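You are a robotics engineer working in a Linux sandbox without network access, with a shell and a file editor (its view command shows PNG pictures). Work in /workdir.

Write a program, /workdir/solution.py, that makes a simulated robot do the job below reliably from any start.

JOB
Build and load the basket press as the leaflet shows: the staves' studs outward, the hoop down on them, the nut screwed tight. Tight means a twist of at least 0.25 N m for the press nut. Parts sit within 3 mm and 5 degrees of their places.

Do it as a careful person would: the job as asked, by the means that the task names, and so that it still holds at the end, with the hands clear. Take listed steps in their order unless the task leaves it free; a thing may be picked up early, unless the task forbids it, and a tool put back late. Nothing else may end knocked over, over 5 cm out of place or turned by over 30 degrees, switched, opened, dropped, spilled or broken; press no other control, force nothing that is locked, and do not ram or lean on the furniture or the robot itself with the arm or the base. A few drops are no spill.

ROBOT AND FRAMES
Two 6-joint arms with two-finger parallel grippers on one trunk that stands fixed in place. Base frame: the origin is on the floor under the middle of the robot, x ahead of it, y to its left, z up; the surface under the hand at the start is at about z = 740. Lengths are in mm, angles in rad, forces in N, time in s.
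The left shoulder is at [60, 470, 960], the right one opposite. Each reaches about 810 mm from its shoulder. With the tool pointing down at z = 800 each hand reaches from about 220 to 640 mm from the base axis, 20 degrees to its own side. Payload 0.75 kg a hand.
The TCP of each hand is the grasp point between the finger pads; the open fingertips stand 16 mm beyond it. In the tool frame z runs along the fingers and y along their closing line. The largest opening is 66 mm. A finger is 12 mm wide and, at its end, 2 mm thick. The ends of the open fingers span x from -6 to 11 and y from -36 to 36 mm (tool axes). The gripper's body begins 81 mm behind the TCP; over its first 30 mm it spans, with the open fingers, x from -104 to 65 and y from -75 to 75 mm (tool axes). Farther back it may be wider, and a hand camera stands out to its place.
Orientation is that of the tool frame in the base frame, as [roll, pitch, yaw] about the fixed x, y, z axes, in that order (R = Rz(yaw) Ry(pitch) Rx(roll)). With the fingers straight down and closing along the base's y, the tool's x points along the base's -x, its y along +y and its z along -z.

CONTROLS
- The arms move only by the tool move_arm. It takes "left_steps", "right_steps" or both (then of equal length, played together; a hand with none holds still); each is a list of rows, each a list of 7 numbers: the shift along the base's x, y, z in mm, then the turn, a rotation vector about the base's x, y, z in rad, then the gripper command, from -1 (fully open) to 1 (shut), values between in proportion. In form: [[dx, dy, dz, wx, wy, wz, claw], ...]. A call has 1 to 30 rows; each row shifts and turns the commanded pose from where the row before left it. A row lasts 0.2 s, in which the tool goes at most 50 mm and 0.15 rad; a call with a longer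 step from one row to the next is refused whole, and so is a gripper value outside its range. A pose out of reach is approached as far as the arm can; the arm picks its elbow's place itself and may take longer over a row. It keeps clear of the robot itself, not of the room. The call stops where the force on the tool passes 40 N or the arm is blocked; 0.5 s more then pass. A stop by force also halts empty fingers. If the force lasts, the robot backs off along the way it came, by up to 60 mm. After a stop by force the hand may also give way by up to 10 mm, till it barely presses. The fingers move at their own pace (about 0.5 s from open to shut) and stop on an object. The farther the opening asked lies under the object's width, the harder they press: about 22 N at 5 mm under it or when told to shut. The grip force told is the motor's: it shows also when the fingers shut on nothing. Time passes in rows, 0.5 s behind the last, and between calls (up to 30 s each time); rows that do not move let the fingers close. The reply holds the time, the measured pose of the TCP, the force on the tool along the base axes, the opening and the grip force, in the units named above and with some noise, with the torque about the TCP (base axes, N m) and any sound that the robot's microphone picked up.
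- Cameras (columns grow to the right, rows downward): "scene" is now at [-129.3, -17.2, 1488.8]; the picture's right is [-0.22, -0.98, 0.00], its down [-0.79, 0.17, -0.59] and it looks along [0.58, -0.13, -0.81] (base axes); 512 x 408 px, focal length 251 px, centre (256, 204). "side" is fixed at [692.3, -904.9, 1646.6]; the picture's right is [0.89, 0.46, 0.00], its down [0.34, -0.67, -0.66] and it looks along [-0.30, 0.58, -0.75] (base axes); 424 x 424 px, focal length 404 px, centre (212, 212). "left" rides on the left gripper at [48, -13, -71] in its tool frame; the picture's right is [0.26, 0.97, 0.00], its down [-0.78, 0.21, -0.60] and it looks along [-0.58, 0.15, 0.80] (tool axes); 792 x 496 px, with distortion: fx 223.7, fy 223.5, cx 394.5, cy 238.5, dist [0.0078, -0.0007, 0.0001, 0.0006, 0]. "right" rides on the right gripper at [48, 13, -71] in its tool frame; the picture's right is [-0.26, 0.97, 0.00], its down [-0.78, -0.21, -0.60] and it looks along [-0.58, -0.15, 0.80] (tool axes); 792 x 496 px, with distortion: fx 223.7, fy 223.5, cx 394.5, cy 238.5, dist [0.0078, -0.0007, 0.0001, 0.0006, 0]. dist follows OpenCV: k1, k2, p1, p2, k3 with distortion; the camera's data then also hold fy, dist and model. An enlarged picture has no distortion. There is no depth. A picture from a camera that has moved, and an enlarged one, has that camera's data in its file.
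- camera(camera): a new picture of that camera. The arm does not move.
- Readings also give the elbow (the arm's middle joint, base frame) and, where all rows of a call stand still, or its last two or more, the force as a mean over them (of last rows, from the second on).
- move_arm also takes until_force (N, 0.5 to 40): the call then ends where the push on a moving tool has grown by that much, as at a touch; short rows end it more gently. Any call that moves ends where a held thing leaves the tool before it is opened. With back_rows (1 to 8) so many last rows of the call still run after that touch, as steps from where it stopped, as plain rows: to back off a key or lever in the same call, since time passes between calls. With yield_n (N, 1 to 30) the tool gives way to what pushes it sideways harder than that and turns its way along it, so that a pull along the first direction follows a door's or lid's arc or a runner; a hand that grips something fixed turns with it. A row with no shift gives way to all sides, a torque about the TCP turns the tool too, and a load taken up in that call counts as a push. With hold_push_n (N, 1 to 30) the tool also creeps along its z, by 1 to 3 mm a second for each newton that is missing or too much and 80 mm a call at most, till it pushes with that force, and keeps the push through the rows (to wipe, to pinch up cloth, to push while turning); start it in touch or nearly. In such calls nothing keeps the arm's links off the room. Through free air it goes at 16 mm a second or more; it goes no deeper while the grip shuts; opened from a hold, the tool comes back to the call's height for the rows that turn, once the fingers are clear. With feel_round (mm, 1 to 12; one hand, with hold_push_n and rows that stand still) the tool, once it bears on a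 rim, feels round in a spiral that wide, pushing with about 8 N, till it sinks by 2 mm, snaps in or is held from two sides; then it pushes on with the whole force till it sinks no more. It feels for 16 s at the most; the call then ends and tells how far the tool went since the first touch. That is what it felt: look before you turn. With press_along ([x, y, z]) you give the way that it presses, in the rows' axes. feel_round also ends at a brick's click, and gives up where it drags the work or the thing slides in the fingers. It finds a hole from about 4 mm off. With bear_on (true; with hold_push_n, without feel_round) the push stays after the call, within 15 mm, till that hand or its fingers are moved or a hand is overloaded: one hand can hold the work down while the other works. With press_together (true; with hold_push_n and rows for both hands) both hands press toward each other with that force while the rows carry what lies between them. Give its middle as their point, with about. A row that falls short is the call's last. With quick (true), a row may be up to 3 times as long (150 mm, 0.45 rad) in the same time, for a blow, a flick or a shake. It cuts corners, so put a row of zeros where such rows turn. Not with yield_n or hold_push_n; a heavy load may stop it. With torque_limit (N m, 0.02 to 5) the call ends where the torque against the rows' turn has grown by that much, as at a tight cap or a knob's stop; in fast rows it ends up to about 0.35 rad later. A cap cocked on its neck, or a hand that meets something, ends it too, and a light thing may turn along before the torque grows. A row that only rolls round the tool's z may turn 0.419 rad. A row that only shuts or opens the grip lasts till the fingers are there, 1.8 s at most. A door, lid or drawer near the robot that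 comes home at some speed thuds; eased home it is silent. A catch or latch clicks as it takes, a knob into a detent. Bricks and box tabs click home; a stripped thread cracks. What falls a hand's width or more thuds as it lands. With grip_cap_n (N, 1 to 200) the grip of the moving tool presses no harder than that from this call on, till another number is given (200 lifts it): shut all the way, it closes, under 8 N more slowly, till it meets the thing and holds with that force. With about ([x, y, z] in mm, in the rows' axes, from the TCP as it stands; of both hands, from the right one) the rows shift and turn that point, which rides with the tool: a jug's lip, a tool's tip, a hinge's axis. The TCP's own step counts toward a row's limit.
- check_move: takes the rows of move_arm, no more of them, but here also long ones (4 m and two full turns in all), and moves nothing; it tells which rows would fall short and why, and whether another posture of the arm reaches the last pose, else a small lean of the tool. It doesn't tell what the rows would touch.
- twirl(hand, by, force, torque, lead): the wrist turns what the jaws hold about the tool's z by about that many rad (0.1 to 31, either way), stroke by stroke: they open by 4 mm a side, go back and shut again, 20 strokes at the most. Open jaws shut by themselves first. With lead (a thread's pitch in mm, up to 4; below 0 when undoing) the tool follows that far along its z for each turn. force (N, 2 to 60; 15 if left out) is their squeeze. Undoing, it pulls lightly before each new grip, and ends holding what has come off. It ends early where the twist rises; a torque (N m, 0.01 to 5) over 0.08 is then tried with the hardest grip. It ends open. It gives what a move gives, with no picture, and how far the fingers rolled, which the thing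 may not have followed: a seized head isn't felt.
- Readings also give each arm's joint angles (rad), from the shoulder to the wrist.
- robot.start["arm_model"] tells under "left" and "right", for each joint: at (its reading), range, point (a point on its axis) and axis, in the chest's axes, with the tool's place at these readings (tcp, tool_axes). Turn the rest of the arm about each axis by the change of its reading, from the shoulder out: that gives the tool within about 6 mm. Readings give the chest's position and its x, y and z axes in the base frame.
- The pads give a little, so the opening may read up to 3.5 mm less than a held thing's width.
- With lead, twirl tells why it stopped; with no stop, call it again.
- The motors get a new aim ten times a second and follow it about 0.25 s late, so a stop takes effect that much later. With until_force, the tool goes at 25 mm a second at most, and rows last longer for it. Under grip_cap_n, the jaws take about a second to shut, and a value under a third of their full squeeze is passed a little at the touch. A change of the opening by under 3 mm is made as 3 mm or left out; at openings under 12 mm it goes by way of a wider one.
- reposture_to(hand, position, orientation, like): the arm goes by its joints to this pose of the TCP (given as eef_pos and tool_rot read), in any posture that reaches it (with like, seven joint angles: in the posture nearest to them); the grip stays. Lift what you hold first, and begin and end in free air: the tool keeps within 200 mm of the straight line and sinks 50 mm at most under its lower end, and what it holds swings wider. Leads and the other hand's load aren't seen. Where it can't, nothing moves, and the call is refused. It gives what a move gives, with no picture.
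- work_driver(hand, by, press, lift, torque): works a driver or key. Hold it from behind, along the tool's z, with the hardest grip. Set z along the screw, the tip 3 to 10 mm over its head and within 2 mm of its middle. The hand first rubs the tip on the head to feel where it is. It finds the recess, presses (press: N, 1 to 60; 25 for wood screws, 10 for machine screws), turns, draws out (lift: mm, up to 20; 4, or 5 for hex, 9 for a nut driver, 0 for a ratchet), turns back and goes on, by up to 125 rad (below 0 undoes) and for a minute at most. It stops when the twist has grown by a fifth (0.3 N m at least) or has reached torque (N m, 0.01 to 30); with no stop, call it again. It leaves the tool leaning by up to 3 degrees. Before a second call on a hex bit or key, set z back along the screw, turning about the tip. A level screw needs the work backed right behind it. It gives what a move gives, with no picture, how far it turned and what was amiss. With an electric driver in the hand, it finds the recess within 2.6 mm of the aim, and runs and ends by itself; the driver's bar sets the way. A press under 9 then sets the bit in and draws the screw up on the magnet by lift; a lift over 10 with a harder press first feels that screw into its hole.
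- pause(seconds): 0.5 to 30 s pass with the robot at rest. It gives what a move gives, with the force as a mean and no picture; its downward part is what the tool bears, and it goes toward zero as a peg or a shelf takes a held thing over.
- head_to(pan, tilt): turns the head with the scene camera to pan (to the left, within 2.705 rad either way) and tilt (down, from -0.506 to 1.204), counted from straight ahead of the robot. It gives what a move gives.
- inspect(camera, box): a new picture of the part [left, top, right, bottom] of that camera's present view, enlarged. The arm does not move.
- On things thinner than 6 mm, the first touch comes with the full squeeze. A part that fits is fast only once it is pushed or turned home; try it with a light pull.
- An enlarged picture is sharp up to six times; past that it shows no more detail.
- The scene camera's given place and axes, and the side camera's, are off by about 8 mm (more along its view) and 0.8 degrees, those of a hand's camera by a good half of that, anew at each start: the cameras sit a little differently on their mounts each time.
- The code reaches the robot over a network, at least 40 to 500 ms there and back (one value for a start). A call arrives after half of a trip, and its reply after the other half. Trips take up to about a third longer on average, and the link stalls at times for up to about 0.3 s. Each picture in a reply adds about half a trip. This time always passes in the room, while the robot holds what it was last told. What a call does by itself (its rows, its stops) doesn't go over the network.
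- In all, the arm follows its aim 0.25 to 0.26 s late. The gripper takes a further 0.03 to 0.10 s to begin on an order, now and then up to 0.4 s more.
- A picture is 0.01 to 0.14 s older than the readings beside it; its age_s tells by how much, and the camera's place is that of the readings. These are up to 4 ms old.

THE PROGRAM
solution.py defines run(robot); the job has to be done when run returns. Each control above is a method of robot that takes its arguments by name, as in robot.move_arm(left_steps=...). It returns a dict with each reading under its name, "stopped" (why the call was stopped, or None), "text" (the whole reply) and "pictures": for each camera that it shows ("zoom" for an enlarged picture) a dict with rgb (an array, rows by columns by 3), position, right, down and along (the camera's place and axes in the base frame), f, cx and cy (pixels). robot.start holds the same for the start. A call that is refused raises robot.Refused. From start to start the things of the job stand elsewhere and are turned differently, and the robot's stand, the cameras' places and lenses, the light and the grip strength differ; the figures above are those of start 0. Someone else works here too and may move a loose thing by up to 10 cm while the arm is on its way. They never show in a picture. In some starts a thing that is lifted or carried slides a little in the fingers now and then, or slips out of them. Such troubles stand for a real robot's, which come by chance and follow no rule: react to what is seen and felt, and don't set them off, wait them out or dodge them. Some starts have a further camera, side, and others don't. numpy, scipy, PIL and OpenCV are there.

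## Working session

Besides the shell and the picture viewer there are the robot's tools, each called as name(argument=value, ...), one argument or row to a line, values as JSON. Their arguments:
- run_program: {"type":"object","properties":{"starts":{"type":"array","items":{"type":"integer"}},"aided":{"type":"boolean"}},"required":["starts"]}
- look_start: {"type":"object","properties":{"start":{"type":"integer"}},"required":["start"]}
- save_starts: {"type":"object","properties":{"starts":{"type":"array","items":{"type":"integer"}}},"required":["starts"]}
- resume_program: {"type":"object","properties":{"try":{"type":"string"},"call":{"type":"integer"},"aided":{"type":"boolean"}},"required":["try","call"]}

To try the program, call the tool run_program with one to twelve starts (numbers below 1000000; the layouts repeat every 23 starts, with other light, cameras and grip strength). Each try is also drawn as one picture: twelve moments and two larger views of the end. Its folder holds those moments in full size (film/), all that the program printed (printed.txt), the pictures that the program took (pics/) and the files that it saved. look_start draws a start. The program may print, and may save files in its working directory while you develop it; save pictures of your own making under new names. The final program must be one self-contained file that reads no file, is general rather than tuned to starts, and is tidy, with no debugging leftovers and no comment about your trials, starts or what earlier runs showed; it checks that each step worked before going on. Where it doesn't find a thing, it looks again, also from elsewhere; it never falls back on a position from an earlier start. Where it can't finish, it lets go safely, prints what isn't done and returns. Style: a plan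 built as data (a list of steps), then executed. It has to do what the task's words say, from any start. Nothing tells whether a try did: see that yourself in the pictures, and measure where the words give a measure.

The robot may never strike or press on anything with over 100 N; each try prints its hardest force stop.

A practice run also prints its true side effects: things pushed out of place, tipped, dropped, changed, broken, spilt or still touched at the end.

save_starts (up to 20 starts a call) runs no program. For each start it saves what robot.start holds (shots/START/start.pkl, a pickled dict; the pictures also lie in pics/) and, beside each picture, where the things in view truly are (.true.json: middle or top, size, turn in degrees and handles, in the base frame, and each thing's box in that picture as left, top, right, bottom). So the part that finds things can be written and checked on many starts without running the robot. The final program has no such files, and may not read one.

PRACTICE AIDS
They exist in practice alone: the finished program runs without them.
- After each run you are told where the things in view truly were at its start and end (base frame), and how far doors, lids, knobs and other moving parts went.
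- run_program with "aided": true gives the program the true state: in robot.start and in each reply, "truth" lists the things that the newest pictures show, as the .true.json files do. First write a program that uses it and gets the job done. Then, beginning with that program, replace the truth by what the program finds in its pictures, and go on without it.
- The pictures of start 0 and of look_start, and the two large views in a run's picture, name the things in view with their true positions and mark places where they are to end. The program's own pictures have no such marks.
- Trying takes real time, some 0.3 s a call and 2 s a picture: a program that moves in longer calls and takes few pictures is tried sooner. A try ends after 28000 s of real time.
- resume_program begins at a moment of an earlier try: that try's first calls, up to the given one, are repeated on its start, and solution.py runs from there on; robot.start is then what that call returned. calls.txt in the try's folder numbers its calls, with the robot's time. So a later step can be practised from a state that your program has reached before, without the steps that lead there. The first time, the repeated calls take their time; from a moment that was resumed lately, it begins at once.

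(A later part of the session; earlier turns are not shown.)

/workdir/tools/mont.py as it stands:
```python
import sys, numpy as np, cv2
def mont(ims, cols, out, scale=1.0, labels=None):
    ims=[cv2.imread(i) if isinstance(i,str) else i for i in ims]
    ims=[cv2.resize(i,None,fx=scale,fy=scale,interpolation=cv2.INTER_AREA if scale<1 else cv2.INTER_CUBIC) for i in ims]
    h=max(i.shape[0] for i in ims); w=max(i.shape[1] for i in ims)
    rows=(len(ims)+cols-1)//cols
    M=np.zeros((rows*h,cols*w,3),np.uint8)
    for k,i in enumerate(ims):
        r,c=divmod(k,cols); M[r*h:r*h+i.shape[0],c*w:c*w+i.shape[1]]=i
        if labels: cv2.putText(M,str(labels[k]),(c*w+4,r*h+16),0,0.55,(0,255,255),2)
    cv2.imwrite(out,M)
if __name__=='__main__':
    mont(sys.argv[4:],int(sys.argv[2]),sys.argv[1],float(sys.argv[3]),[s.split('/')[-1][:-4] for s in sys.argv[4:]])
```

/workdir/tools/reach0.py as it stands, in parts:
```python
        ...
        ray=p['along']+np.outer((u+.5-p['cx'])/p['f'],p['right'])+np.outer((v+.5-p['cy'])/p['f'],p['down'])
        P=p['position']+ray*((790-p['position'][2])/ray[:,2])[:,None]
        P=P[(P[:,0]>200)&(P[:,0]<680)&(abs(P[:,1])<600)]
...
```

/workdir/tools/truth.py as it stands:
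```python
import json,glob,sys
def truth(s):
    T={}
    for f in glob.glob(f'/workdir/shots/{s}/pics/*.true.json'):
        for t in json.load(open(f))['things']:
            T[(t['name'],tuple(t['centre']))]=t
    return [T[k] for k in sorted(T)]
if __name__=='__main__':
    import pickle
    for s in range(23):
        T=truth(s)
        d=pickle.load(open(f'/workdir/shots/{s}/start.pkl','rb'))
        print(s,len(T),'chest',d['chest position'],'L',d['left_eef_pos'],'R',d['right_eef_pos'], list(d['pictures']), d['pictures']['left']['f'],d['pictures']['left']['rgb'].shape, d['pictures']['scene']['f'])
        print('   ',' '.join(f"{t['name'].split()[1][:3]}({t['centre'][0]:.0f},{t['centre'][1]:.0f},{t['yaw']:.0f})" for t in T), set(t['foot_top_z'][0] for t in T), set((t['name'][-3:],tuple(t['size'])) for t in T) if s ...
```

View /workdir/v/a.png

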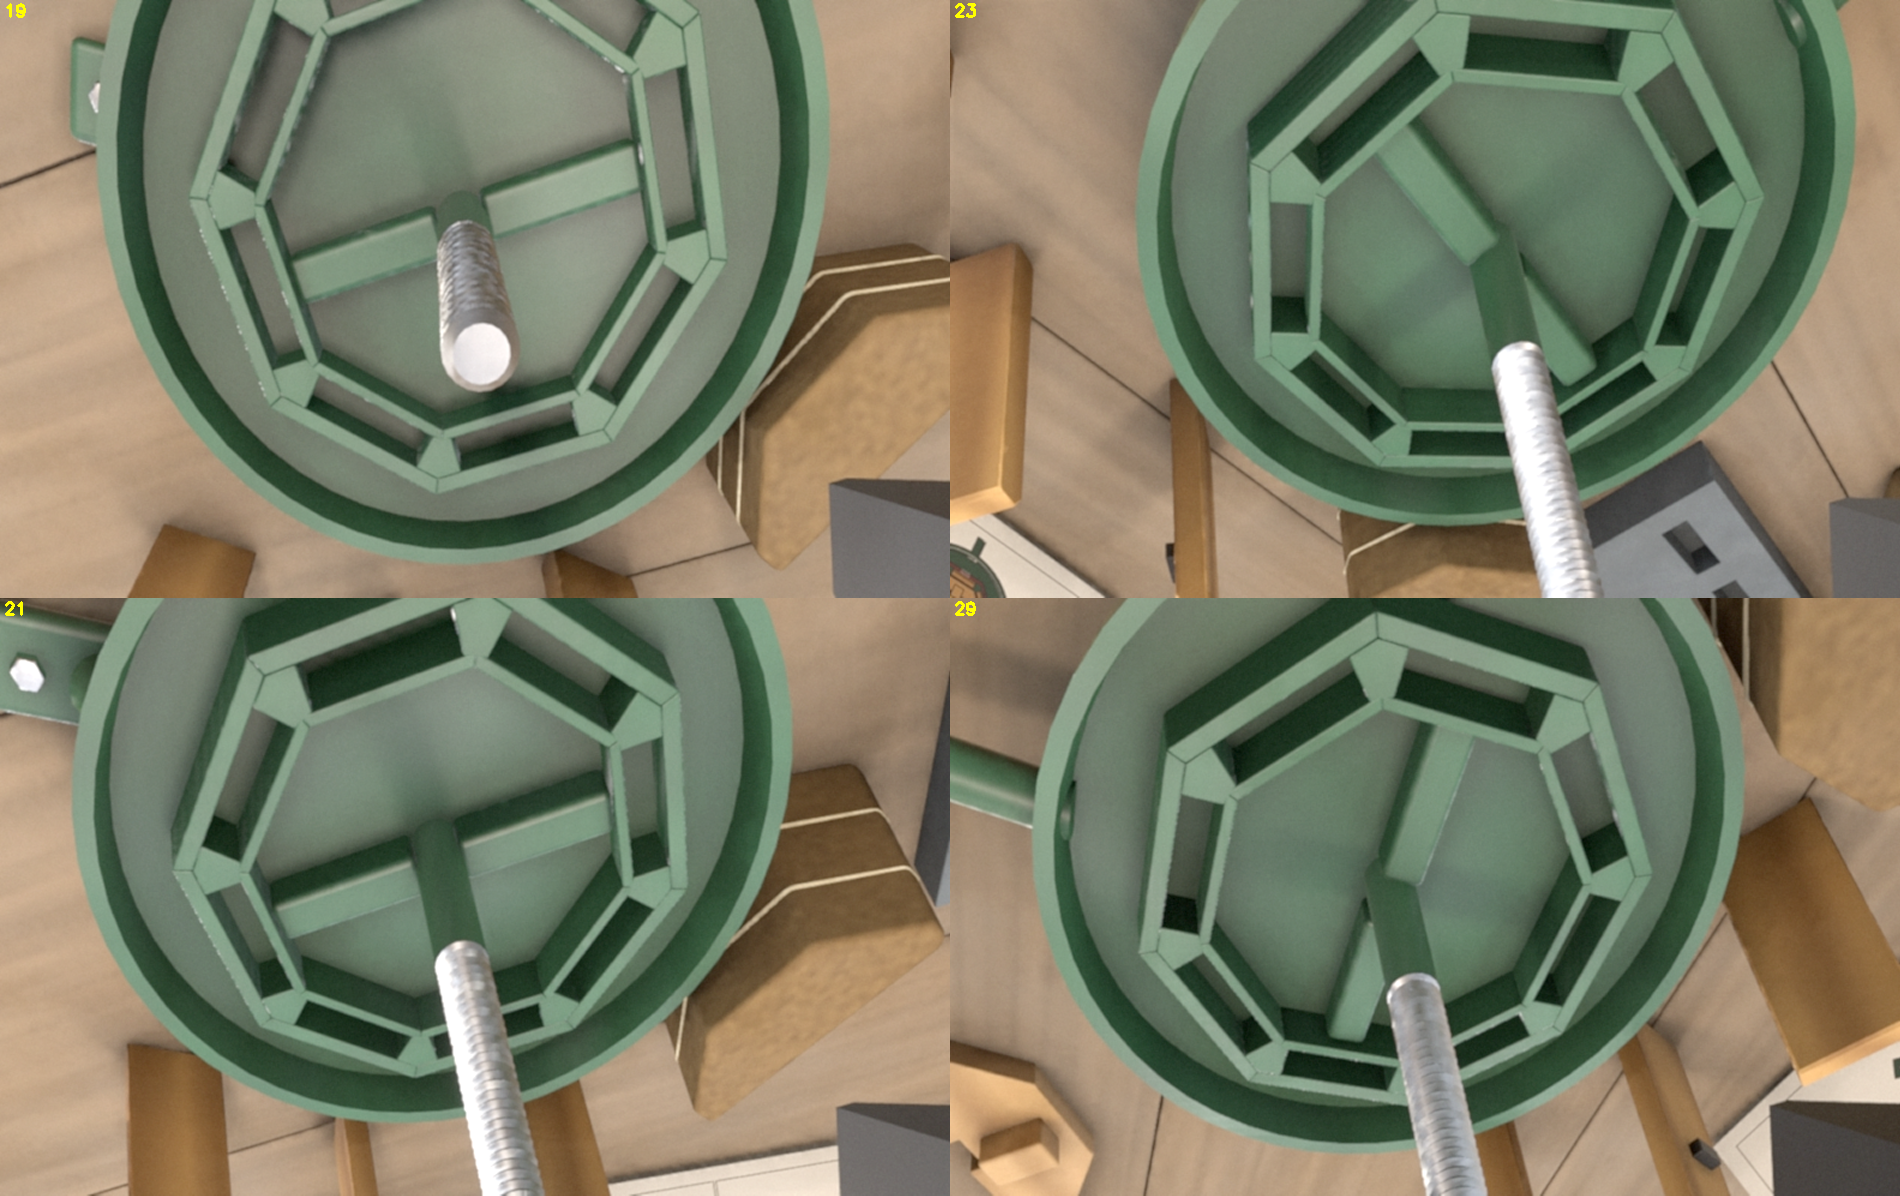

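View /workdir/v/b.png

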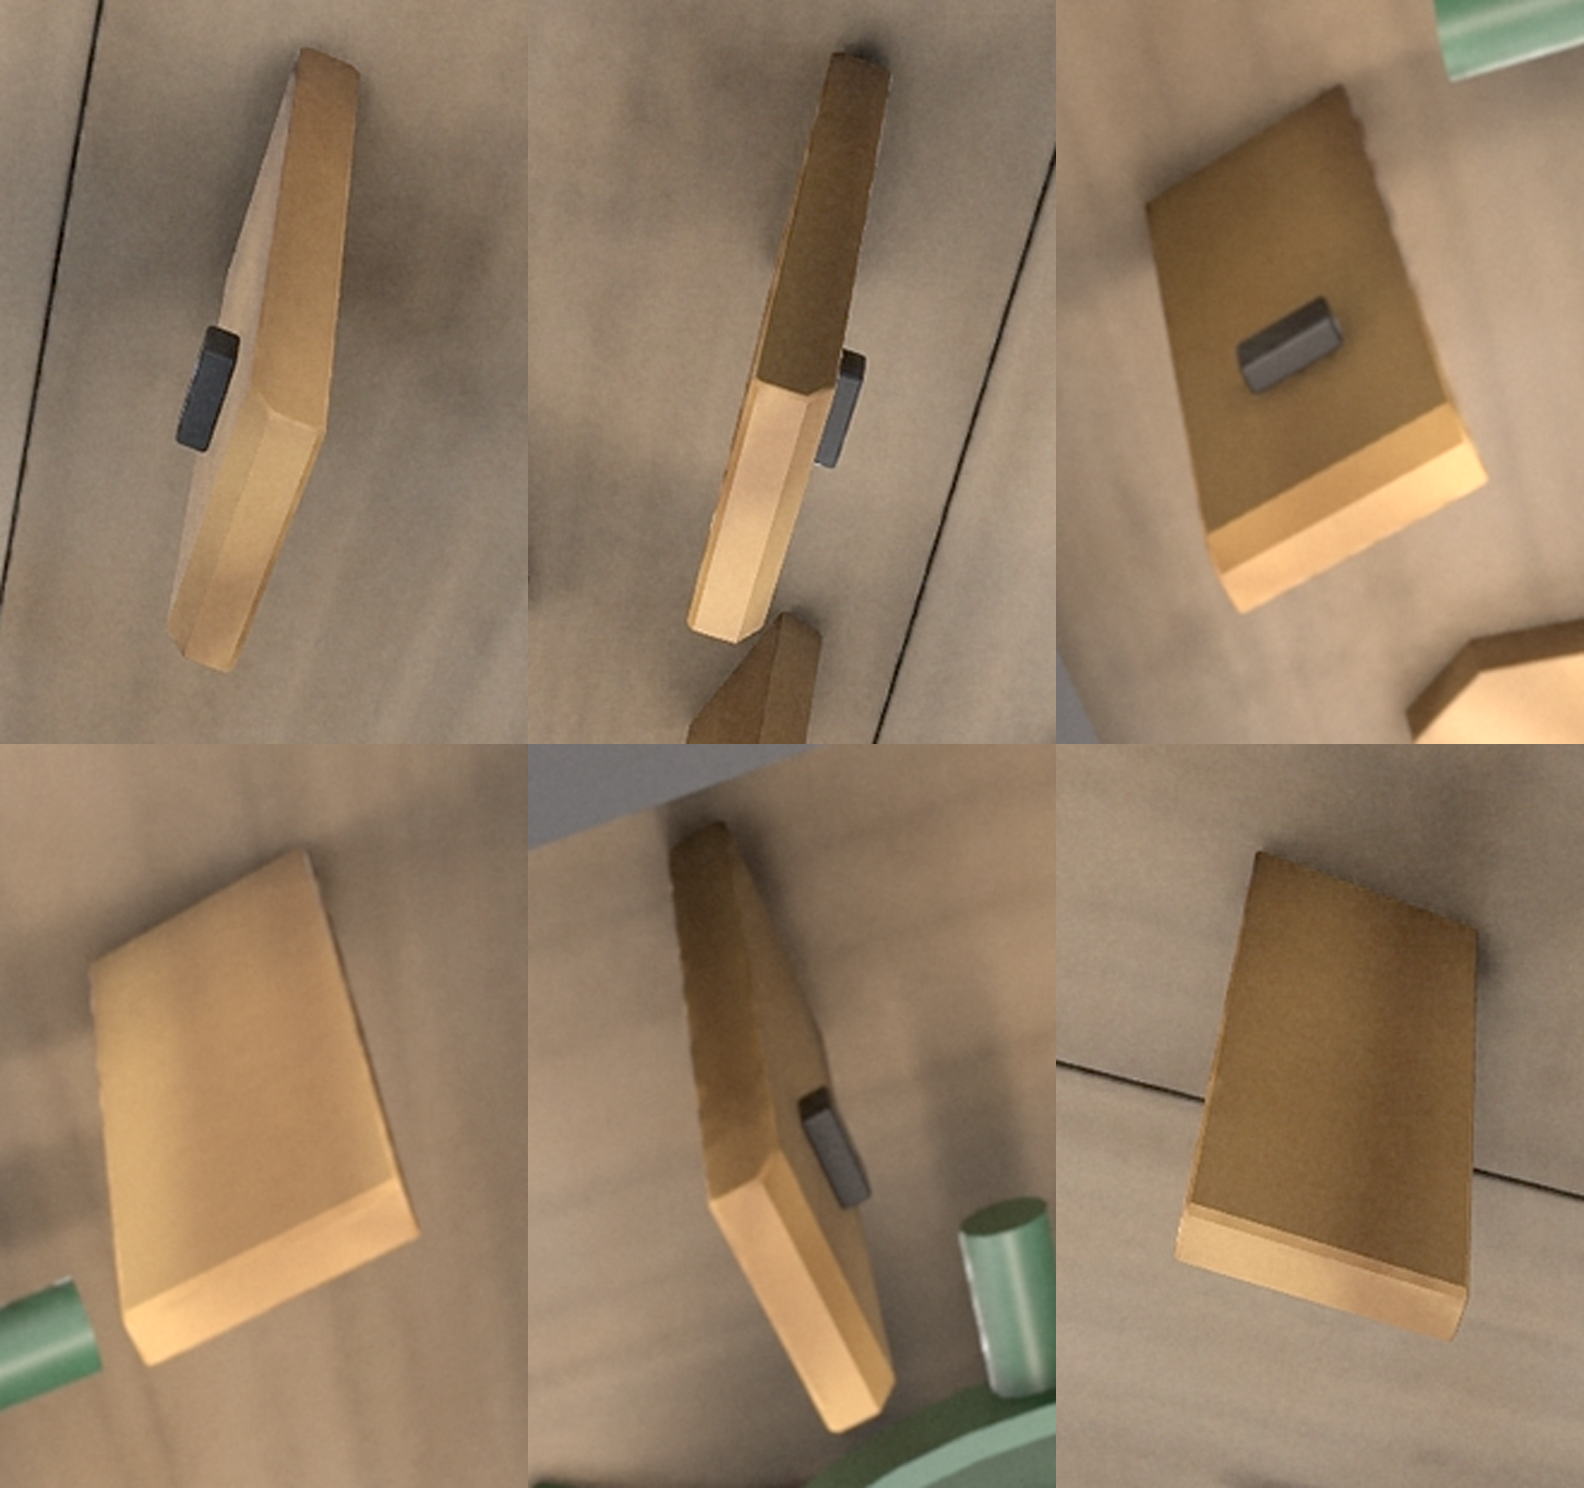

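```bash
cd /workdir; cat > dev/geo.py <<'E'
import cv2
import numpy as np
from scipy.spatial import ConvexHull
from scipy.spatial.transform import Rotation

cv2.setNumThreads(1)


# ---------------------------------------------------------------- poses

def pose(rot=np.eye(3), at=(0, 0, 0)):
    m = np.eye(4)
    m[:3, :3], m[:3, 3] = rot, at
    return m


def shift(x=0.0, y=0.0, z=0.0):
    return pose(at=(x, y, z))


def turn(axis, angle):
    i, j = {"x": (1, 2), "y": (2, 0), "z": (0, 1)}[axis]
    m = np.eye(4)
    m[i, i] = m[j, j] = np.cos(angle)
    m[j, i], m[i, j] = np.sin(angle), -np.sin(angle)
    return m


def inv(m):
    return pose(m[:3, :3].T, -m[:3, :3].T @ m[:3, 3])


def carry(m, points):
    return np.asarray(points, float) @ m[:3, :3].T + m[:3, 3]


def twist(six):
    """The pose that shifts by the first three numbers and turns by the last three."""
    return pose(Rotation.from_rotvec(six[3:]).as_matrix(), six[:3])


def untwist(m):
    return np.r_[m[:3, 3], Rotation.from_matrix(m[:3, :3]).as_rotvec()]


def unit(v):
    return v / np.maximum(np.linalg.norm(v, axis=-1, keepdims=True), 1e-9)


# ---------------------------------------------------------------- solid models

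def prism(outline, z0, z1):
    return np.array([(x, y, z) for x, y in outline for z in (z0, z1)], float)


def cuboid(x0, x1, y0, y1, z0, z1):
    return prism([(x0, y0), (x1, y0), (x1, y1), (x0, y1)], z0, z1)


def circle(radius, sides=24):
    a = (np.arange(sides) + 0.5) * 2 * np.pi / sides
    return radius * np.c_[np.cos(a), np.sin(a)]


def around(solid, count):
    return [carry(turn("z", 2 * np.pi * k / count), solid) for k in range(count)]


def wall(inner, outer, z0, z1, sides):
    """A many-sided ring between two apothems."""
    t = np.tan(np.pi / sides)
    return around(prism([(r, s * r * t) for r in (inner, outer) for s in (-1, 1)], z0, z1), sides)


class Shape:
    """A union of convex solids, with points along the edges that a camera can see."""

    def __init__(self, solids, step=2.5, plain=()):
        planes, rows = [], []
        self.solids = list(solids) + list(plain)
        for number, solid in enumerate(self.solids):
            hull = ConvexHull(solid)
            planes.append(np.unique(hull.equations.round(6), axis=0))
            for i, k in np.ndindex(hull.neighbors.shape if number < len(solids) else (0, 0)):
                j = hull.neighbors[i, k]
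                n1, n2 = hull.equations[[i, j], :3]
                if j > i and n1 @ n2 < 0.9999:
                    a, b = solid[np.delete(hull.simplices[i], k)]
                    count = max(1, round(np.linalg.norm(b - a) / step))
                    rows += [(a + (b - a) * (s + 0.5) / count, unit(b - a), n1, n2)
                             for s in range(count)]
        self.planes = np.vstack(planes)
        self.first = np.cumsum([0] + [len(p) for p in planes[:-1]])
        self.corners = np.vstack(self.solids)
        self.middle = (self.corners.min(0) + self.corners.max(0)) / 2
        self.radius = np.linalg.norm(self.corners - self.middle, axis=1).max()
        points, along, n1, n2 = np.array(rows).reshape(-1, 4, 3).transpose(1, 0, 2)
        filled = np.mean([self.distance(points + 0.3 * (np.cos(a) * n1 + np.sin(a) * np.cross(along, n1))) < 0
                          for a in (np.arange(72) + 0.5) * np.pi / 36], axis=0)
        self.crease = np.abs(filled - 0.5) > 0.06
        keep = (filled < 0.9) & (self.crease | (filled < 0.49))
        self.points, self.along, self.n1, self.n2, self.crease = (
            a[keep] for a in (points, along, n1, n2, self.crease))

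    def distance(self, points):
        """A lower bound of each point's distance from the shape, negative inside."""
        heights = self.planes[:, :3] @ points.T + self.planes[:, 3:]
        return np.maximum.reduceat(heights, self.first).min(0) if len(points) else np.zeros(0)

    def hides(self, eye, points, grow=-0.15):
        """Which of the points the shape, grown by some mm, hides from the eye."""
        rays = points - eye
        reach = np.linalg.norm(rays, axis=1)
        near = np.linalg.norm(np.cross(rays, self.middle - eye), axis=1) < (self.radius + 5) * reach
        hidden = np.zeros(len(points), bool)
        if near.any():
            height = (self.planes[:, :3] @ eye + self.planes[:, 3] - grow)[:, None]
            slope = self.planes[:, :3] @ rays[near].T + 1e-12
            cut = -height / slope
            enter = np.maximum.reduceat(np.where(slope < 0, cut, 0), self.first)
            leave = np.minimum.reduceat(np.where(slope > 0, cut, 1), self.first)
            hidden[near] = (enter < np.minimum(leave, 1)).any(0)
        return hidden

    def edges(self, eye):
        """The numbers of the edge points in sight, and which of them lie on the outline."""
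        rays = eye - self.points
        outline = (self.n1 * rays).sum(1) * (self.n2 * rays).sum(1) < 0
        index = np.flatnonzero(self.crease | outline)
        index = index[~self.hides(eye, self.points[index])]
        return index, outline[index]


# ---------------------------------------------------------------- pictures

class View:
    """A picture with its pinhole camera; colours are kept as log brightness and two log tints."""

    def __init__(self, rgb, f, centre, camera):
        self.rgb, self.f, self.centre, self.camera = rgb, f, np.array(centre, float), camera
        r, g, b = np.log(rgb.astype(np.float32) + 14).transpose(2, 0, 1)
        self.colour = np.dstack([(r + g + b) / 3, r - b, 2 * g - r - b])
        self.size = np.array(rgb.shape[1::-1])

    @classmethod
    def of(cls, picture):
        u, _, vt = np.linalg.svd(np.array([picture[k] for k in ("right", "down", "along")]).T)
        return cls(picture["rgb"], picture["f"], (picture["cx"] - 0.5, picture["cy"] - 0.5),
                   pose(u @ vt, picture["position"]))

    def reduced(self, times):
        rgb = cv2.resize(self.rgb, None, fx=1 / times, fy=1 / times, interpolation=cv2.INTER_AREA)
        return View(rgb, self.f / times, (self.centre + 0.5) / times - 0.5, self.camera)

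    def pixels(self, points):
        """The pixels of points that are given in the camera's frame."""
        return self.f * points[..., :2] / np.maximum(points[..., 2:], 1) + self.centre

    def shows(self, pixels, margin=3):
        return ((pixels > margin) & (pixels < self.size - 1 - margin)).all(-1)


def sample(image, pixels):
    pixels = np.asarray(pixels, np.float32)
    return cv2.remap(image, pixels[..., 0], pixels[..., 1], cv2.INTER_LINEAR, borderMode=cv2.BORDER_REPLICATE)


def sight(view, shape, where, screens=(), most=500):
    """The edge points of a shape that a view shows: numbers, pixels, and normals in the picture."""
    eye = view.camera[:3, 3]
    index, _ = shape.edges(carry(inv(where), eye))
    local = inv(view.camera) @ where
    points = carry(local, shape.points[index])
    index = index[view.shows(view.pixels(points)) & (points[:, 2] > 10)]
    for other, place, grow in screens:
        index = index[~other.hides(carry(inv(place), eye), carry(inv(place) @ where, shape.points[index]), grow)]
    points = carry(local, shape.points[index])
    pixels = view.pixels(points)
    along = view.pixels(points + 0.1 * shape.along[index] @ local[:3, :3].T) - pixels
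    weight = np.minimum(1, np.linalg.norm(along, axis=1) * points[:, 2] / (0.06 * view.f))
    keep = np.flatnonzero(np.random.default_rng(0).random(len(index)) < weight * most / max(weight.sum(), 1))
    return index[keep], pixels[keep], unit(along[keep])[:, ::-1] * (1, -1)


def crossings(view, pixels, normals, span):
    """The edges that cross each normal: their offsets (px) and strengths (0 to 1), strongest first."""
    steps = np.arange(-span - 4, span + 5)[None, :, None]
    along = normals[:, None, ::-1] * (1, -1)
    lines = pixels[:, None] + steps * normals[:, None]
    left, middle, right = (sum(sample(view.colour, lines + (side + k) * along) for k in (-1, 0, 1)) / 3
                           for side in (-3, 0, 3))
    kernel = np.array([[-0.1, -0.45, -0.75, 0, 0.75, 0.45, 0.1]], np.float32) / 1.3
    across = np.linalg.norm(cv2.filter2D((left + middle + right) / 3, -1, kernel), axis=2)
    askew = np.linalg.norm(cv2.blur(left - right, (3, 1)), axis=2)
    a, b, c = across[:, 3:-5], across[:, 4:-4], across[:, 5:-3]
    clean = np.maximum(b - 0.6 * askew[:, 4:-4], 0)
    strength = np.where((b > a) & (b >= c), clean ** 2 / (clean ** 2 + 0.09 ** 2), 0)
    offset = np.arange(-span, span + 1) + np.clip(0.5 * (c - a) / np.maximum(2 * b - a - c, 1e-6), -0.5, 0.5)
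    best = np.argsort(-strength, axis=1)[:, :2 + span // 3]
    return np.take_along_axis(offset, best, 1), np.take_along_axis(strength, best, 1)


def levers(view, frame, points, normals):
    """How far points (base frame) move along their picture normals for a small twist of the frame."""
    p = carry(inv(view.camera), points)
    pull = np.c_[normals, -(normals * p[:, :2]).sum(1) / p[:, 2]] * view.f / p[:, 2:]
    pull = pull @ view.camera[:3, :3].T @ frame[:3, :3]
    return np.c_[pull, np.cross(carry(inv(frame), points), pull)]


def consensus(lever, offset, strength, mean, spread, starts, width):
    """The twist, in units of its spread, that lays most edge points on picture edges."""
    lever = lever * spread
    rng = np.random.default_rng(1)
    information = lever.T @ lever / len(lever)
    values, axes = np.linalg.eigh(information)
    size = np.minimum(1.0, 0.4 * np.abs(offset).max() / np.sqrt(np.maximum(values, 1e-9)))
    z = (rng.normal(size=(starts, len(spread))) * size * rng.uniform(0.3, 1, (starts, 1))) @ axes.T
    z[0] = 0
    trust = min(1.0, 80 / len(lever))
    for sigma in np.geomspace(width, 1.0, 7):
        miss = offset - (z @ lever.T)[..., None]
        weight = strength * np.exp(-0.5 * (miss / sigma) ** 2)
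        weight /= 0.25 + weight.sum(2, keepdims=True)
        w = weight.sum(2) * trust / sigma ** 2
        normal = (lever.T * w[:, None]) @ lever + np.eye(len(spread))
        z = np.linalg.solve(normal, ((weight * offset).sum(2) * trust / sigma ** 2 @ lever + mean)[..., None])[..., 0]
    miss = offset - (z @ lever.T)[..., None]
    hits = (strength * np.exp(-0.5 * (miss / 1.3) ** 2)).max(2)
    best = np.argmax(hits.sum(1) * trust - 0.25 * ((z - mean) ** 2).sum(1))
    return z[best], hits[best], np.linalg.inv(normal[best])
E
cat > dev/draw.py <<'E'
import sys; sys.path[:0]=['/workdir/dev','/workdir/tools']
from geo import *
from mont import mont
def draw(view,bodies,img=None,col=(0,255,255),up=1,screens=(),gain=True):
    if img is None:
        img=view.rgb[...,::-1]
        if gain: img=np.clip(img*(125./max(40,np.median(img[...,2]))),0,255).astype(np.uint8) if np.median(img[...,2])<100 else img
        img=cv2.resize(np.ascontiguousarray(img),None,fx=up,fy=up,interpolation=cv2.INTER_CUBIC)
    for k,(sh,W) in enumerate(bodies):
        sc=[(s,w,0) for j,(s,w) in enumerate(bodies) if j!=k]+list(screens)
        i,px,n=sight(view,sh,W,sc,5000)
        for p in px:
            cv2.circle(img,tuple((((p+.5)*up-.5)*16).round().astype(int)),14,col,-1,cv2.LINE_AA,4)
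    return img
E
cat > dev/g0.py <<'E'
# rough triangulation of a few press points from the scene and side pictures
from draw import *
import pickle
L=pickle.load(open('/workdir/runs/007_start0/log.pkl','rb'))
mont([L[i]['pic']['rgb'][...,::-1] for i in (0,9)],2,'/workdir/v/a.png',2)
mont([L[i]['pic']['rgb'][...,::-1] for i in (1,2,3,4,5,6,8,10,11,12,13,14,15,17)],5,'/workdir/v/b.png',.75)
E
cd dev; python3 g0.py
```

```text
(no output)
```

View /workdir/v/a.png

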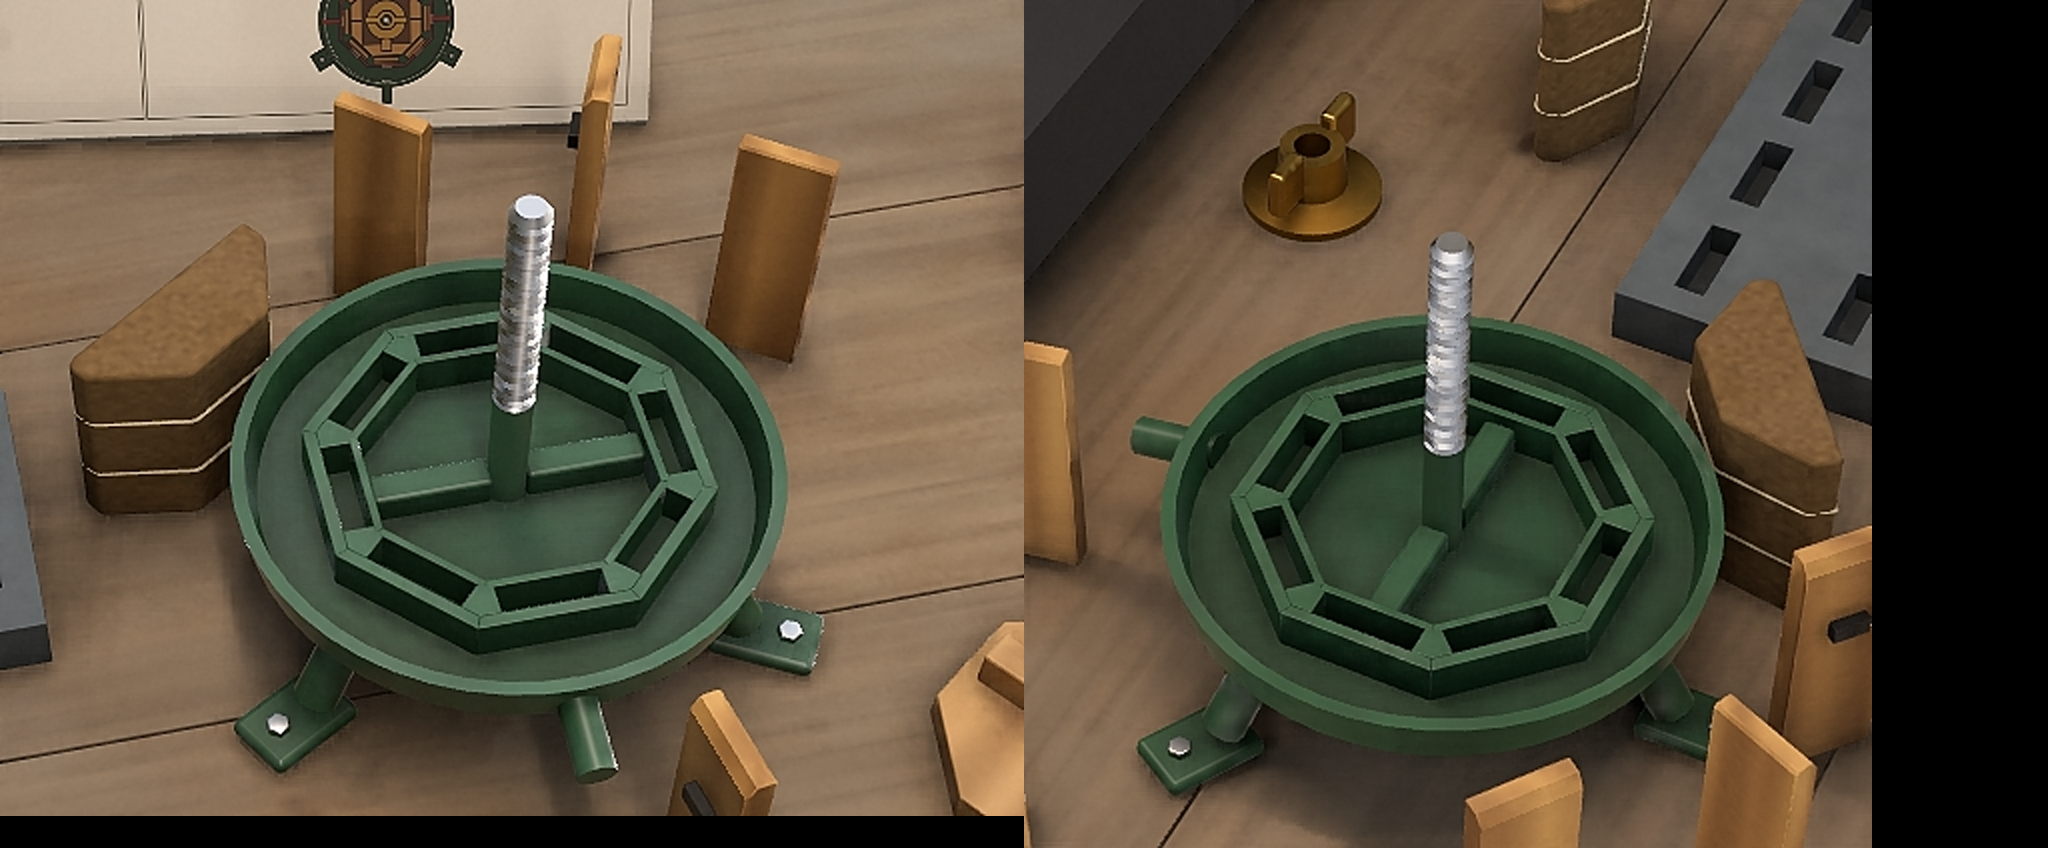

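```bash
cd /workdir/dev; cat > g0.py <<'E'
from draw import *
import pickle
np.set_printoptions(precision=1,suppress=True,linewidth=160)
L=pickle.load(open('/workdir/runs/007_start0/log.pkl','rb'))
A,B=View.of(L[0]['pic']),View.of(L[9]['pic'])
def ray(v,p): return unit(v.camera[:3,:3]@np.r_[(np.array(p)-v.centre)/v.f,1])
def tri(a,b):
    a=np.array(a)/2; b=(np.array(b)-[1024,0])/2
    M=0;y=0
    for v,p in((A,a),(B,b)):
        d=ray(v,p);Q=np.eye(3)-np.outer(d,d);M=M+Q;y=y+Q@v.camera[:3,3]
    return np.linalg.solve(M,y)
P={'top':((531,207),(1452,243)),'thr':((515,405),(1445,447)),'base':((508,492),(1442,527)),'c1':((481,624),(1314,394)),'c2':((636,595),(1232,497)),'c3':((717,490),(1281,609)),'c4':((668,367),(1433,668)),'c6':((388,332),(1654,519)),'c7':((304,431),(1590,410)),'bolt':((791,631),(1179,746)),'spout':((598,774),(1138,435))}
X={k:tri(*v) for k,v in P.items()}
for k,x in X.items(): print(k,x,x-X['base'],np.linalg.norm((x-X['base'])[:2]).round(1),np.degrees(np.arctan2(*(x-X['base'])[1::-1])).round(1))
def onz(v,p,z): d=ray(v,np.array(p)/2); return v.camera[:3,3]+d*(z-v.camera[2,3])/d[2]
z=X['c1'][2]
c=(onz(A,(481,624),z)+onz(A,(717,490),z)*0+onz(A,(545,310),z))/2
for p in[(231,470),(244,470),(776,470),(789,470),(540,695),(540,682),(500,258)]: print(p,onz(A,p,z+4),onz(A,p,z+4)-c)
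E
python3 g0.py
```

```text
top [ 387.5 -207.7  931.6] [  2.9  -1.5 137.1] 3.2 -26.7
thr [ 386.8 -207.8  838. ] [ 2.2 -1.6 43.5] 2.7 -35.3
base [ 384.6 -206.3  794.5] [0. 0. 0.] 0.0 0.0
c1 [ 322.7 -179.8  806.2] [-61.9  26.5  11.7] 67.3 156.8
c2 [ 321.4 -235.   807. ] [-63.2 -28.7  12.5] 69.4 -155.6
c3 [ 358.8 -274.2  808.8] [-25.8 -68.   14.3] 72.7 -110.8
c4 [ 414.9 -274.4  810.4] [ 30.3 -68.1  15.9] 74.5 -66.0
c6 [ 452.7 -180.2  809.3] [68.1 26.1 14.8] 72.9 21.0
c7 [ 413.2 -141.1  808. ] [28.6 65.1 13.5] 71.2 66.3
bolt [ 332.9 -301.4  751.4] [-51.7 -95.2 -43.1] 108.3 -118.5
spout [ 268.4 -207.6  785.7] [-116.2   -1.4   -8.8] 116.2 -179.3
(231, 470) [ 405.  -108.5  810.2] [13.8 99.6  4. ]
(244, 470) [ 404.  -112.9  810.2] [12.8 95.2  4. ]
(776, 470) [ 363.8 -295.4  810.2] [-27.4 -87.3   4. ]
(789, 470) [ 362.8 -299.9  810.2] [-28.4 -91.8   4. ]
(540, 695) [ 290.5 -188.9  810.2] [-100.7   19.2    4. ]
(540, 682) [ 295.4 -190.3  810.2] [-95.8  17.8   4. ]
(500, 258) [ 483.  -227.3  810.2] [ 91.8 -19.2   4. ]
```

```bash
cd /workdir/dev; cat >> geo.py <<'E'


def outlines(view, bodies, screens, most):
    """The visible edge points of all bodies (shape, pose): base frame, pixels, normals, body numbers."""
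    parts = []
    for k, (shape, where) in enumerate(bodies):
        others = [(s, w, 0.0) for j, (s, w) in enumerate(bodies) if j != k]
        index, pixels, normals = sight(view, shape, where, others + list(screens), most)
        parts.append((carry(where, shape.points[index]), pixels, normals, np.full(len(index), k)))
    return [np.concatenate(column) for column in zip(*parts)]


def align(view, bodies, frame, spread, screens=(), spans=(12, 5), starts=60, start=np.eye(4)):
    """Move bodies as one, about a frame and within a spread, till their edges lie on the picture's.

    Gives the motion (base frame), the share of edge points that found an edge, and their number."""
    spread = np.array(spread, float)
    total = untwist(inv(frame) @ start @ frame)
    for span in spans:
        motion = frame @ twist(total) @ inv(frame)
        points, pixels, normals, _ = outlines(view, [(s, motion @ w) for s, w in bodies], screens, 250)
        if len(points) < 12:
            return motion, 0.0, len(points)
        offset, strength = crossings(view, pixels, normals, span)
        lever = levers(view, motion @ frame, points, normals)
        step, hits, _ = consensus(lever, offset, strength, -total / spread, spread, starts, span / 3)
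        total = untwist(twist(total) @ twist(step * spread))
        starts = max(6, starts // 4)
    return frame @ twist(total) @ inv(frame), hits.mean(), len(points)


def edge_maps(view, blur):
    """For eight directions, how clearly an edge crosses each pixel."""
    smooth = cv2.GaussianBlur(view.colour, (0, 0), 0.8)
    gx, gy = (cv2.Sobel(smooth, -1, *d, scale=0.25) for d in ((1, 0), (0, 1)))
    xx, xy, yy = (cv2.GaussianBlur((a * b).sum(2), (0, 0), 0.8) for a, b in ((gx, gx), (gx, gy), (gy, gy)))
    power = np.hypot(xx - yy, 2 * xy) + 1e-9
    level = power / (power + 0.08 ** 2)
    maps = []
    for a in np.arange(8) * np.pi / 4:
        agree = ((xx - yy) * np.float32(np.cos(a)) + 2 * xy * np.float32(np.sin(a))) / power
        crest = level * np.maximum(agree, 0) ** 2
        maps.append(cv2.GaussianBlur(crest - 0.7 * cv2.blur(crest, (15, 15)), (0, 0), blur))
    return np.array(maps)


def direction(normals):
    return np.round(np.arctan2(normals[..., 1], normals[..., 0]) * 8 / np.pi).astype(int) % 8


def hunt(view, bodies, frame, spread, screens=(), tries=4):
    """Like align, for bodies that may lie far from where they are expected in the picture."""
    spread = np.array(spread, float)
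    depth = carry(inv(view.camera), frame[:3, 3])[2]
    small = view.reduced(max(1, round(view.f / depth / 1.3)))
    _, pixels, normals, _ = outlines(small, bodies, screens, 250)
    if len(pixels) < 12:
        return np.eye(4), 0.0, len(pixels)
    reach = int(min(120, 3 * spread[:3].max() * small.f / depth + 4))
    maps = np.pad(edge_maps(small, 1.2), ((0, 0), (reach, reach), (reach, reach)))
    score = sum(maps[k, v:v + 2 * reach + 1, u:u + 2 * reach + 1]
                for (u, v), k in zip(pixels.round().astype(int), direction(normals)))
    peaks = np.argwhere(score >= cv2.dilate(score, np.ones((7, 7))))
    peaks = peaks[np.argsort(-score[tuple(peaks.T)])[:tries]]
    results = []
    for v, u in peaks - reach:
        ray = view.camera[:3, :3].T @ (frame[:3, 3] - view.camera[:3, 3])
        moved = ray + np.array([u, v, 0]) * depth / small.f
        start = shift(*view.camera[:3, :3] @ (unit(moved) * np.linalg.norm(ray) - ray))
        results.append(align(small, bodies, frame, spread, screens, (8, 4), 60, start))
    start = max(results, key=lambda result: result[1] * min(1, result[2] / len(pixels)))[0]
    return align(view, bodies, frame, spread, screens, (8, 4), 30, start)
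E
cat > par.py <<'E'
from geo import *
PAR=dict(
press=dict(floor=54.,ring=14.,a0=48.,a1=51.,a2=63.,a3=67.,sl=19.,ri=91.,ro=95.,rim=16.,under=-6.,ribw=6.,ribh=9.,post=7.,thr=44.,rt=7.5,top=137.,cham=2.,bolt=108.,f0=82.,f1=122.,fw=12.,fh=7.),
stave=dict(w=18.,t=5.,h=104.,co=3.,ho=6.,ci=1.,hi=3.,cb=.5,hb=3.,sw=8.,s0=68.,s1=74.,sd=5.),
parcel=dict(a=46.,y0=-18.5,y1=18.5,d=46.,h=80.,r=2.,s0=26.,s1=54.),
board=dict(a=50.5,y0=-25.,y1=25.,d=50.5,t=10.,nw=8.,nd=8.,cw=6.,c0=-10.,c1=20.,h=27.),
block=dict(w=13.,l=34.,h=26.),
hoop=dict(i=63.,o=66.,h=16.,lw=3.,ll=92.,l0=0.,l1=16.),
nut=dict(fr=26.5,fh=4.,hr=13.,hh=24.,br=7.5,ww=3.,w0=12.,w1=30.,z0=10.,z1=32.),
rack=dict(l=110.,w=55.,h=20.,px=52.,py=28.,sl=19.,sw=6.))
def mk(name,p=None):
    p=type('P',(),p or PAR[name])
    if name=='press':
        t=np.tan(np.pi/8); z=p.floor
        wedge=prism([(p.a1,p.sl),(p.a2,p.sl),(p.a2,p.a2*t),(p.a1,p.a1*t)],z,z+p.ring)
        wedge=np.vstack([wedge,carry(turn('z',np.pi/4),wedge*[1,-1,1])])
        S=wall(p.a0,p.a1,z,z+p.ring,8)+wall(p.a2,p.a3,z,z+p.ring,8)+around(wedge,8)+wall(p.ri,p.ro,z,z+p.rim,40)
        S+=[prism(circle(p.ro/np.cos(np.pi/40),40),z+p.under,z),cuboid(-p.ribw,p.ribw,-p.a0,p.a0,z,z+p.ribh),prism(circle(p.post),z,z+p.thr),
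            np.vstack([prism(circle(p.rt),z+p.thr,z+p.top-p.cham),prism(circle(p.rt-p.cham),z+p.top,z+p.top)[::2]])]
        S+=around(cuboid(p.f0,p.f1,-p.fw,p.fw,0,p.fh),3)
        return Shape(S,3)
    if name=='stave':
        prof=[(-p.t+p.cb,0),(p.t-p.cb,0),(p.t,p.hb),(p.t,p.h-p.ho),(p.t-p.co,p.h),(-p.t+p.ci,p.h),(-p.t,p.h-p.hi),(-p.t,p.hb)]
        return Shape([np.array([(x,y,z) for y,z in prof for x in(-p.w,p.w)]),cuboid(-p.sw,p.sw,p.t,p.t+p.sd,p.s0,p.s1)],2)
    if name=='parcel':
        o=27.5; k=p.d*2**.5
        return Shape([prism([(s*x,y) for s in(-1,1) for x,y in[(p.a,p.y0),(p.a,k-p.a-o),(k-p.y1-o,p.y1)]],0,p.h)])
    if name=='board':
        o=25.5; k=p.d*2**.5
        half=[(p.nw,p.y0),(p.a,p.y0),(p.a,k-p.a-o),(k-p.y1-o,p.y1),(p.nw,p.y1)]
        return Shape([prism(half,0,p.t),prism(half,0,p.t)*[-1,1,1],cuboid(-p.nw,p.nw,p.y0+p.nd,p.y1,0,p.t),cuboid(-p.cw,p.cw,p.c0,p.c1,p.t,p.h)],2)
    if name=='block': return Shape([cuboid(-p.w,p.w,-p.l,p.l,0,p.h)],2)
    if name=='hoop': return Shape(wall(p.i,p.o,0,p.h,8)+around(cuboid(p.o,p.ll,-p.lw,p.lw,p.l0,p.l1),2),3)
    if name=='nut': return Shape([prism(circle(p.fr,32),0,p.fh)]+wall(p.br,p.hr,p.fh,p.hh,24)+around(cuboid(p.w0,p.w1,-p.ww,p.ww,p.z0,p.z1),2),2)
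    if name=='rack':
        ys=[-p.w,-p.py-p.sw,-p.py+p.sw,p.py-p.sw,p.py+p.sw,p.w]
        xs=[-p.l]+[k*p.px+s*p.sl for k in(-1.5,-.5,.5,1.5) for s in(-1,1)]+[p.l]
        return Shape([cuboid(-p.l,p.l,ys[i],ys[i+1],0,p.h) for i in(0,2,4)]+[cuboid(xs[j],xs[j+1],ys[i],ys[i+1],0,p.h) for i in(1,3) for j in range(0,10,2)],3)
def from_truth(t):
    n=t['name'].split()[1]; x,y,z=t['centre']
    W=shift(x,y,t['foot_top_z'][0])@turn('z',np.radians(t['yaw']))
    if n=='stave': W=W@turn('z',np.pi)@shift(0,-2.5,0)
    return n,W
E
cat > g1.py <<'E'
from draw import *
from par import *
from truth import truth
import pickle,time
np.set_printoptions(precision=1,suppress=True,linewidth=160)
L=pickle.load(open('/workdir/runs/007_start0/log.pkl','rb'))
t=time.time();SH={n:mk(n) for n in PAR};print(time.time()-t,{n:len(s.points) for n,s in SH.items()})
B=[from_truth(t) for t in truth(0)]+[('press',shift(387,-207.5,740))]
bodies=[(SH[n],W) for n,W in B]
ims=[];cams={}
for i,l in enumerate(L):
    v=View.of(l['pic']); t=time.time()
    d=v.camera[:3,:3]@np.r_[(v.size/2-v.centre)/v.f,1] if l['tag']!='wide' else v.camera[:3,:3]@np.array([0,-.6,1])
    c=v.camera[:3,3]+d*(770-v.camera[2,3])/d[2]
    M,q,n=hunt(v,bodies,shift(*c),[12,12,8,.04,.04,.04] if l['cam'] in('left','right') else [10,10,8,.01,.01,.01])
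    C0=v.camera; v.camera=inv(M)@C0; cams[i]=v.camera
    e=untwist(inv(C0)@v.camera)
    print(i,l['cam'],l['tag'],'%.2f'%q,n,e[:3],np.degrees(e[3:]),'%.1f'%(time.time()-t))
    ims.append(draw(v,bodies))
pickle.dump(cams,open('cams0.pkl','wb'))
mont([ims[i] for i in(0,9,19,22,32,44,58,60,64)],3,'/workdir/v/a.png',.8)
E
python3 g1.py
```

```text
1.5058741569519043 {'press': 4212, 'stave': 422, 'parcel': 372, 'board': 446, 'block': 240, 'hoop': 832, 'nut': 966, 'rack': 1220}
0 scene press 0.61 1258 [ 5.3  5.1 13.6] [-0.3 -0.5  0. ] 0.8
1 scene hoop 0.65 435 [10.4  7.8 15.5] [-0.2 -0.7 -0.2] 0.5
2 scene board 0.48 516 [11.3 10.2 13.2] [-0.  -0.9 -0.1] 0.5
3 scene block 0.85 181 [ 2.3 -1.6  8.5] [-0.7 -0.5 -0. ] 0.4
4 scene nut 0.33 241 [-8.2 -6.2  7.7] [-1.2  0.7  0.3] 0.4
5 scene parcel 0.66 399 [ 1.4 -7.3  9. ] [-1.1  0.  -0.5] 0.5
6 scene stave 0.73 649 [ 9.9  7.1 17. ] [-0.2 -0.7 -0.1] 0.5
7 scene stave2 0.47 613 [ 9.3  4.1 12.3] [-0.5 -0.8 -0.3] 0.6
8 scene rack 0.60 1537 [ 7.8  6.3 15. ] [-0.2 -0.5 -0.2] 0.8
9 side press 0.53 1283 [ 0.  -0.9 -2.6] [0.3 0.  0.2] 0.8
10 side hoop 0.84 265 [ 2.5  4.8 -3. ] [ 0.6 -0.1  0.3] 0.5
11 side board 0.49 311 [ -0.4  -2.7 -11.4] [0.2 0.1 0.7] 0.5
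12 side block 0.62 180 [  7.    3.5 -14.4] [ 0.8 -0.3  0.4] 0.4
13 side nut 0.36 268 [ 12.  -13.2  -3. ] [-0.2 -0.5  0.3] 0.5
14 side parcel 0.58 533 [ -6.7  -7.9 -22. ] [-0.   0.2  0.5] 0.5
15 side stave 0.60 492 [ 4.9 -6.3 -8.2] [ 0.1 -0.1  0.2] 0.5
16 side stave2 0.56 473 [ -5.9   0.5 -12. ] [0.4 0.3 0.4] 0.5
17 side rack 0.60 1307 [ 1.3 -2.6 -9.2] [ 0.3 -0.1  0.5] 0.8
18 right press 0.55 1742 [ 2.7 -2.8  2.8] [-2.1 -0.2  2.3] 1.0
19 right press 0.30 591 [ 2.8 18.  -0.1] [ 0.2  0.1 -0.2] 0.6
20 right press 0.54 1599 [ 4.9  0.5 -2.3] [-0.6  0.6  2.5] 0.9
21 right press 0.40 662 [ 3.3 11.8 -0.4] [0.6 1.2 1.1] 0.6
22 right press 0.35 2256 [-0.5  3.6  4.6] [-0.7 -2.6  0.2] 1.1
23 right press 0.38 603 [ 0.9 -8.1  2.2] [-2.6 -2.6 -0.5] 0.7
24 right press 0.46 1691 [1.6 2.9 6.6] [ 0.5 -3.2  0.1] 1.0
25 right press 0.34 598 [1.7 7.  8.1] [ 1.1 -3.2  0.1] 0.6
26 right press 0.42 1540 [-1.8  6.1  6.2] [ 1.6 -2.8  0.4] 0.9
27 right press 0.28 495 [-28.2   6.6   2.6] [2.4 2.6 0.9] 0.5
28 right press 0.50 2048 [-3.7 -0.6 -2.4] [0.9 0.4 3.1] 1.2
29 right press 0.47 818 [-2.9 -0.5 -0.9] [1.1 0.3 3. ] 0.7
30 right press 0.48 1801 [-5.2  4.3  2.9] [ 2.2 -0.7  1.5] 1.0
31 right press 0.33 361 [12.5 -2.5  1.9] [ 0.8 -2.2 -0.7] 0.6
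32 right hoop 0.76 312 [-2.6  1.6  3.1] [-2.1 -1.2  1. ] 0.5
33 right wide 0.60 1083 [-0.9  1.7  2.6] [-2.2 -1.4  0.8] 0.8
34 right hoop 0.70 544 [-4.5  3.3  2.7] [0.7 0.9 2.9] 0.6
35 right wide 0.53 991 [-4.2  1.6  1.9] [0.4 0.8 2.9] 0.7
36 right hoop 0.48 454 [4.  1.6 2.9] [ 1.  -3.2 -0.1] 0.6
37 right wide 0.45 3054 [2.4 1.4 2.6] [ 1.  -3.1  0.2] 1.3
38 right block 0.75 180 [-3.8  3.5  0.8] [-1.1 -2.5  0.2] 0.5
39 right wide 0.65 561 [-3.2  3.   1.3] [-1.2 -2.6  0.1] 0.6
40 right block 0.64 249 [-3.1  5.2  3.1] [-0.   0.9  2.6] 0.5
41 right wide 0.58 534 [-5.2  3.3  2.7] [-0.4  1.2  3. ] 0.6
42 right block 0.60 184 [ 5.3  2.3 -1.2] [ 1.5 -3.1  0. ] 0.5
43 right wide 0.49 3379 [2.9 1.9 0.3] [ 1.6 -2.9  0.4] 1.4
44 right board 0.35 464 [-5.9  1.1  0.8] [-1.3  1.3  3.5] 0.5
45 right wide 0.44 2410 [ 2.6 -1.4  1.1] [-1.8  0.3  2.3] 1.1
46 right board 0.54 304 [ 5.7 -7.  -1.7] [ 0.3 -1.5  1.2] 0.5
47 right wide 0.54 1454 [-5.   0.2  1.5] [1.7 0.1 2.5] 0.8
48 right board 0.50 400 [ 3.2 -2.3  2.5] [ 0.  -3.2 -0.2] 0.5
49 right wide 0.48 2896 [1.4 1.6 2.7] [ 0.5 -3.   0.1] 1.3
50 right stave2 0.42 719 [ 2.9  1.4 -1. ] [0.3 0.9 2.1] 0.6
51 right wide 0.47 3104 [ 3.1 -4.1 -1.9] [-0.8  0.7  2.7] 1.2
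52 right stave2 0.46 702 [-6.9  0.2  1.9] [ 2.1 -0.4  2. ] 0.6
53 right wide 0.52 1969 [-7.2 -0.   1.7] [ 2.1 -0.4  2.3] 1.0
54 right stave2 0.43 441 [1.  2.4 4.3] [-1.3 -2.3 -0.5] 0.5
55 right wide 0.52 2570 [2.4 4.3 6. ] [-0.9 -2.9  0.2] 1.2
56 right nut 0.38 281 [12.1 10.1 -1.4] [ 1.9 -1.2  2.4] 0.5
57 right wide 0.42 3545 [ 6.2  1.1 -2.7] [-0.   0.2  1.9] 1.4
58 right nut 0.40 277 [11.2 -8.1 15.8] [-2.9 -3.3 -0.3] 0.5
59 right wide 0.54 1841 [3.7 7.6 7.8] [-1.2 -2.1  0.6] 0.9
60 left parcel 0.54 526 [ 0.5 -1.2 -1.2] [-0.7  0.1  0.8] 0.5
61 left wide 0.63 2346 [-1.  -0.1 -2.4] [-0.5  0.2  0.9] 1.0
62 left parcel 0.53 466 [-2.4  0.6 -2.6] [1.3 0.2 0.7] 0.5
63 left wide 0.63 3147 [-0.2 -2.1 -4.4] [ 0.6 -0.1  0.8] 1.3
64 left stave 0.72 504 [-0.7 -1.3 -1.7] [-0.4  0.4  1. ] 0.6
65 left wide 0.56 1516 [ 0.4 -0.4 -2.9] [-0.4  0.2  1.1] 0.9
66 left stave 0.67 314 [-1.5 -3.  -2.3] [-0.9 -0.6  0.3] 0.6
67 left wide 0.68 515 [-3.3 -1.  -4. ] [-0.9 -0.2  0.2] 0.6
68 left stave 0.74 505 [-0.7 -0.5 -5.3] [ 0.9 -0.2  0.4] 0.5
69 left wide 0.59 3453 [-0.7 -0.6 -6.3] [ 0.7 -0.3  0.6] 1.4
```

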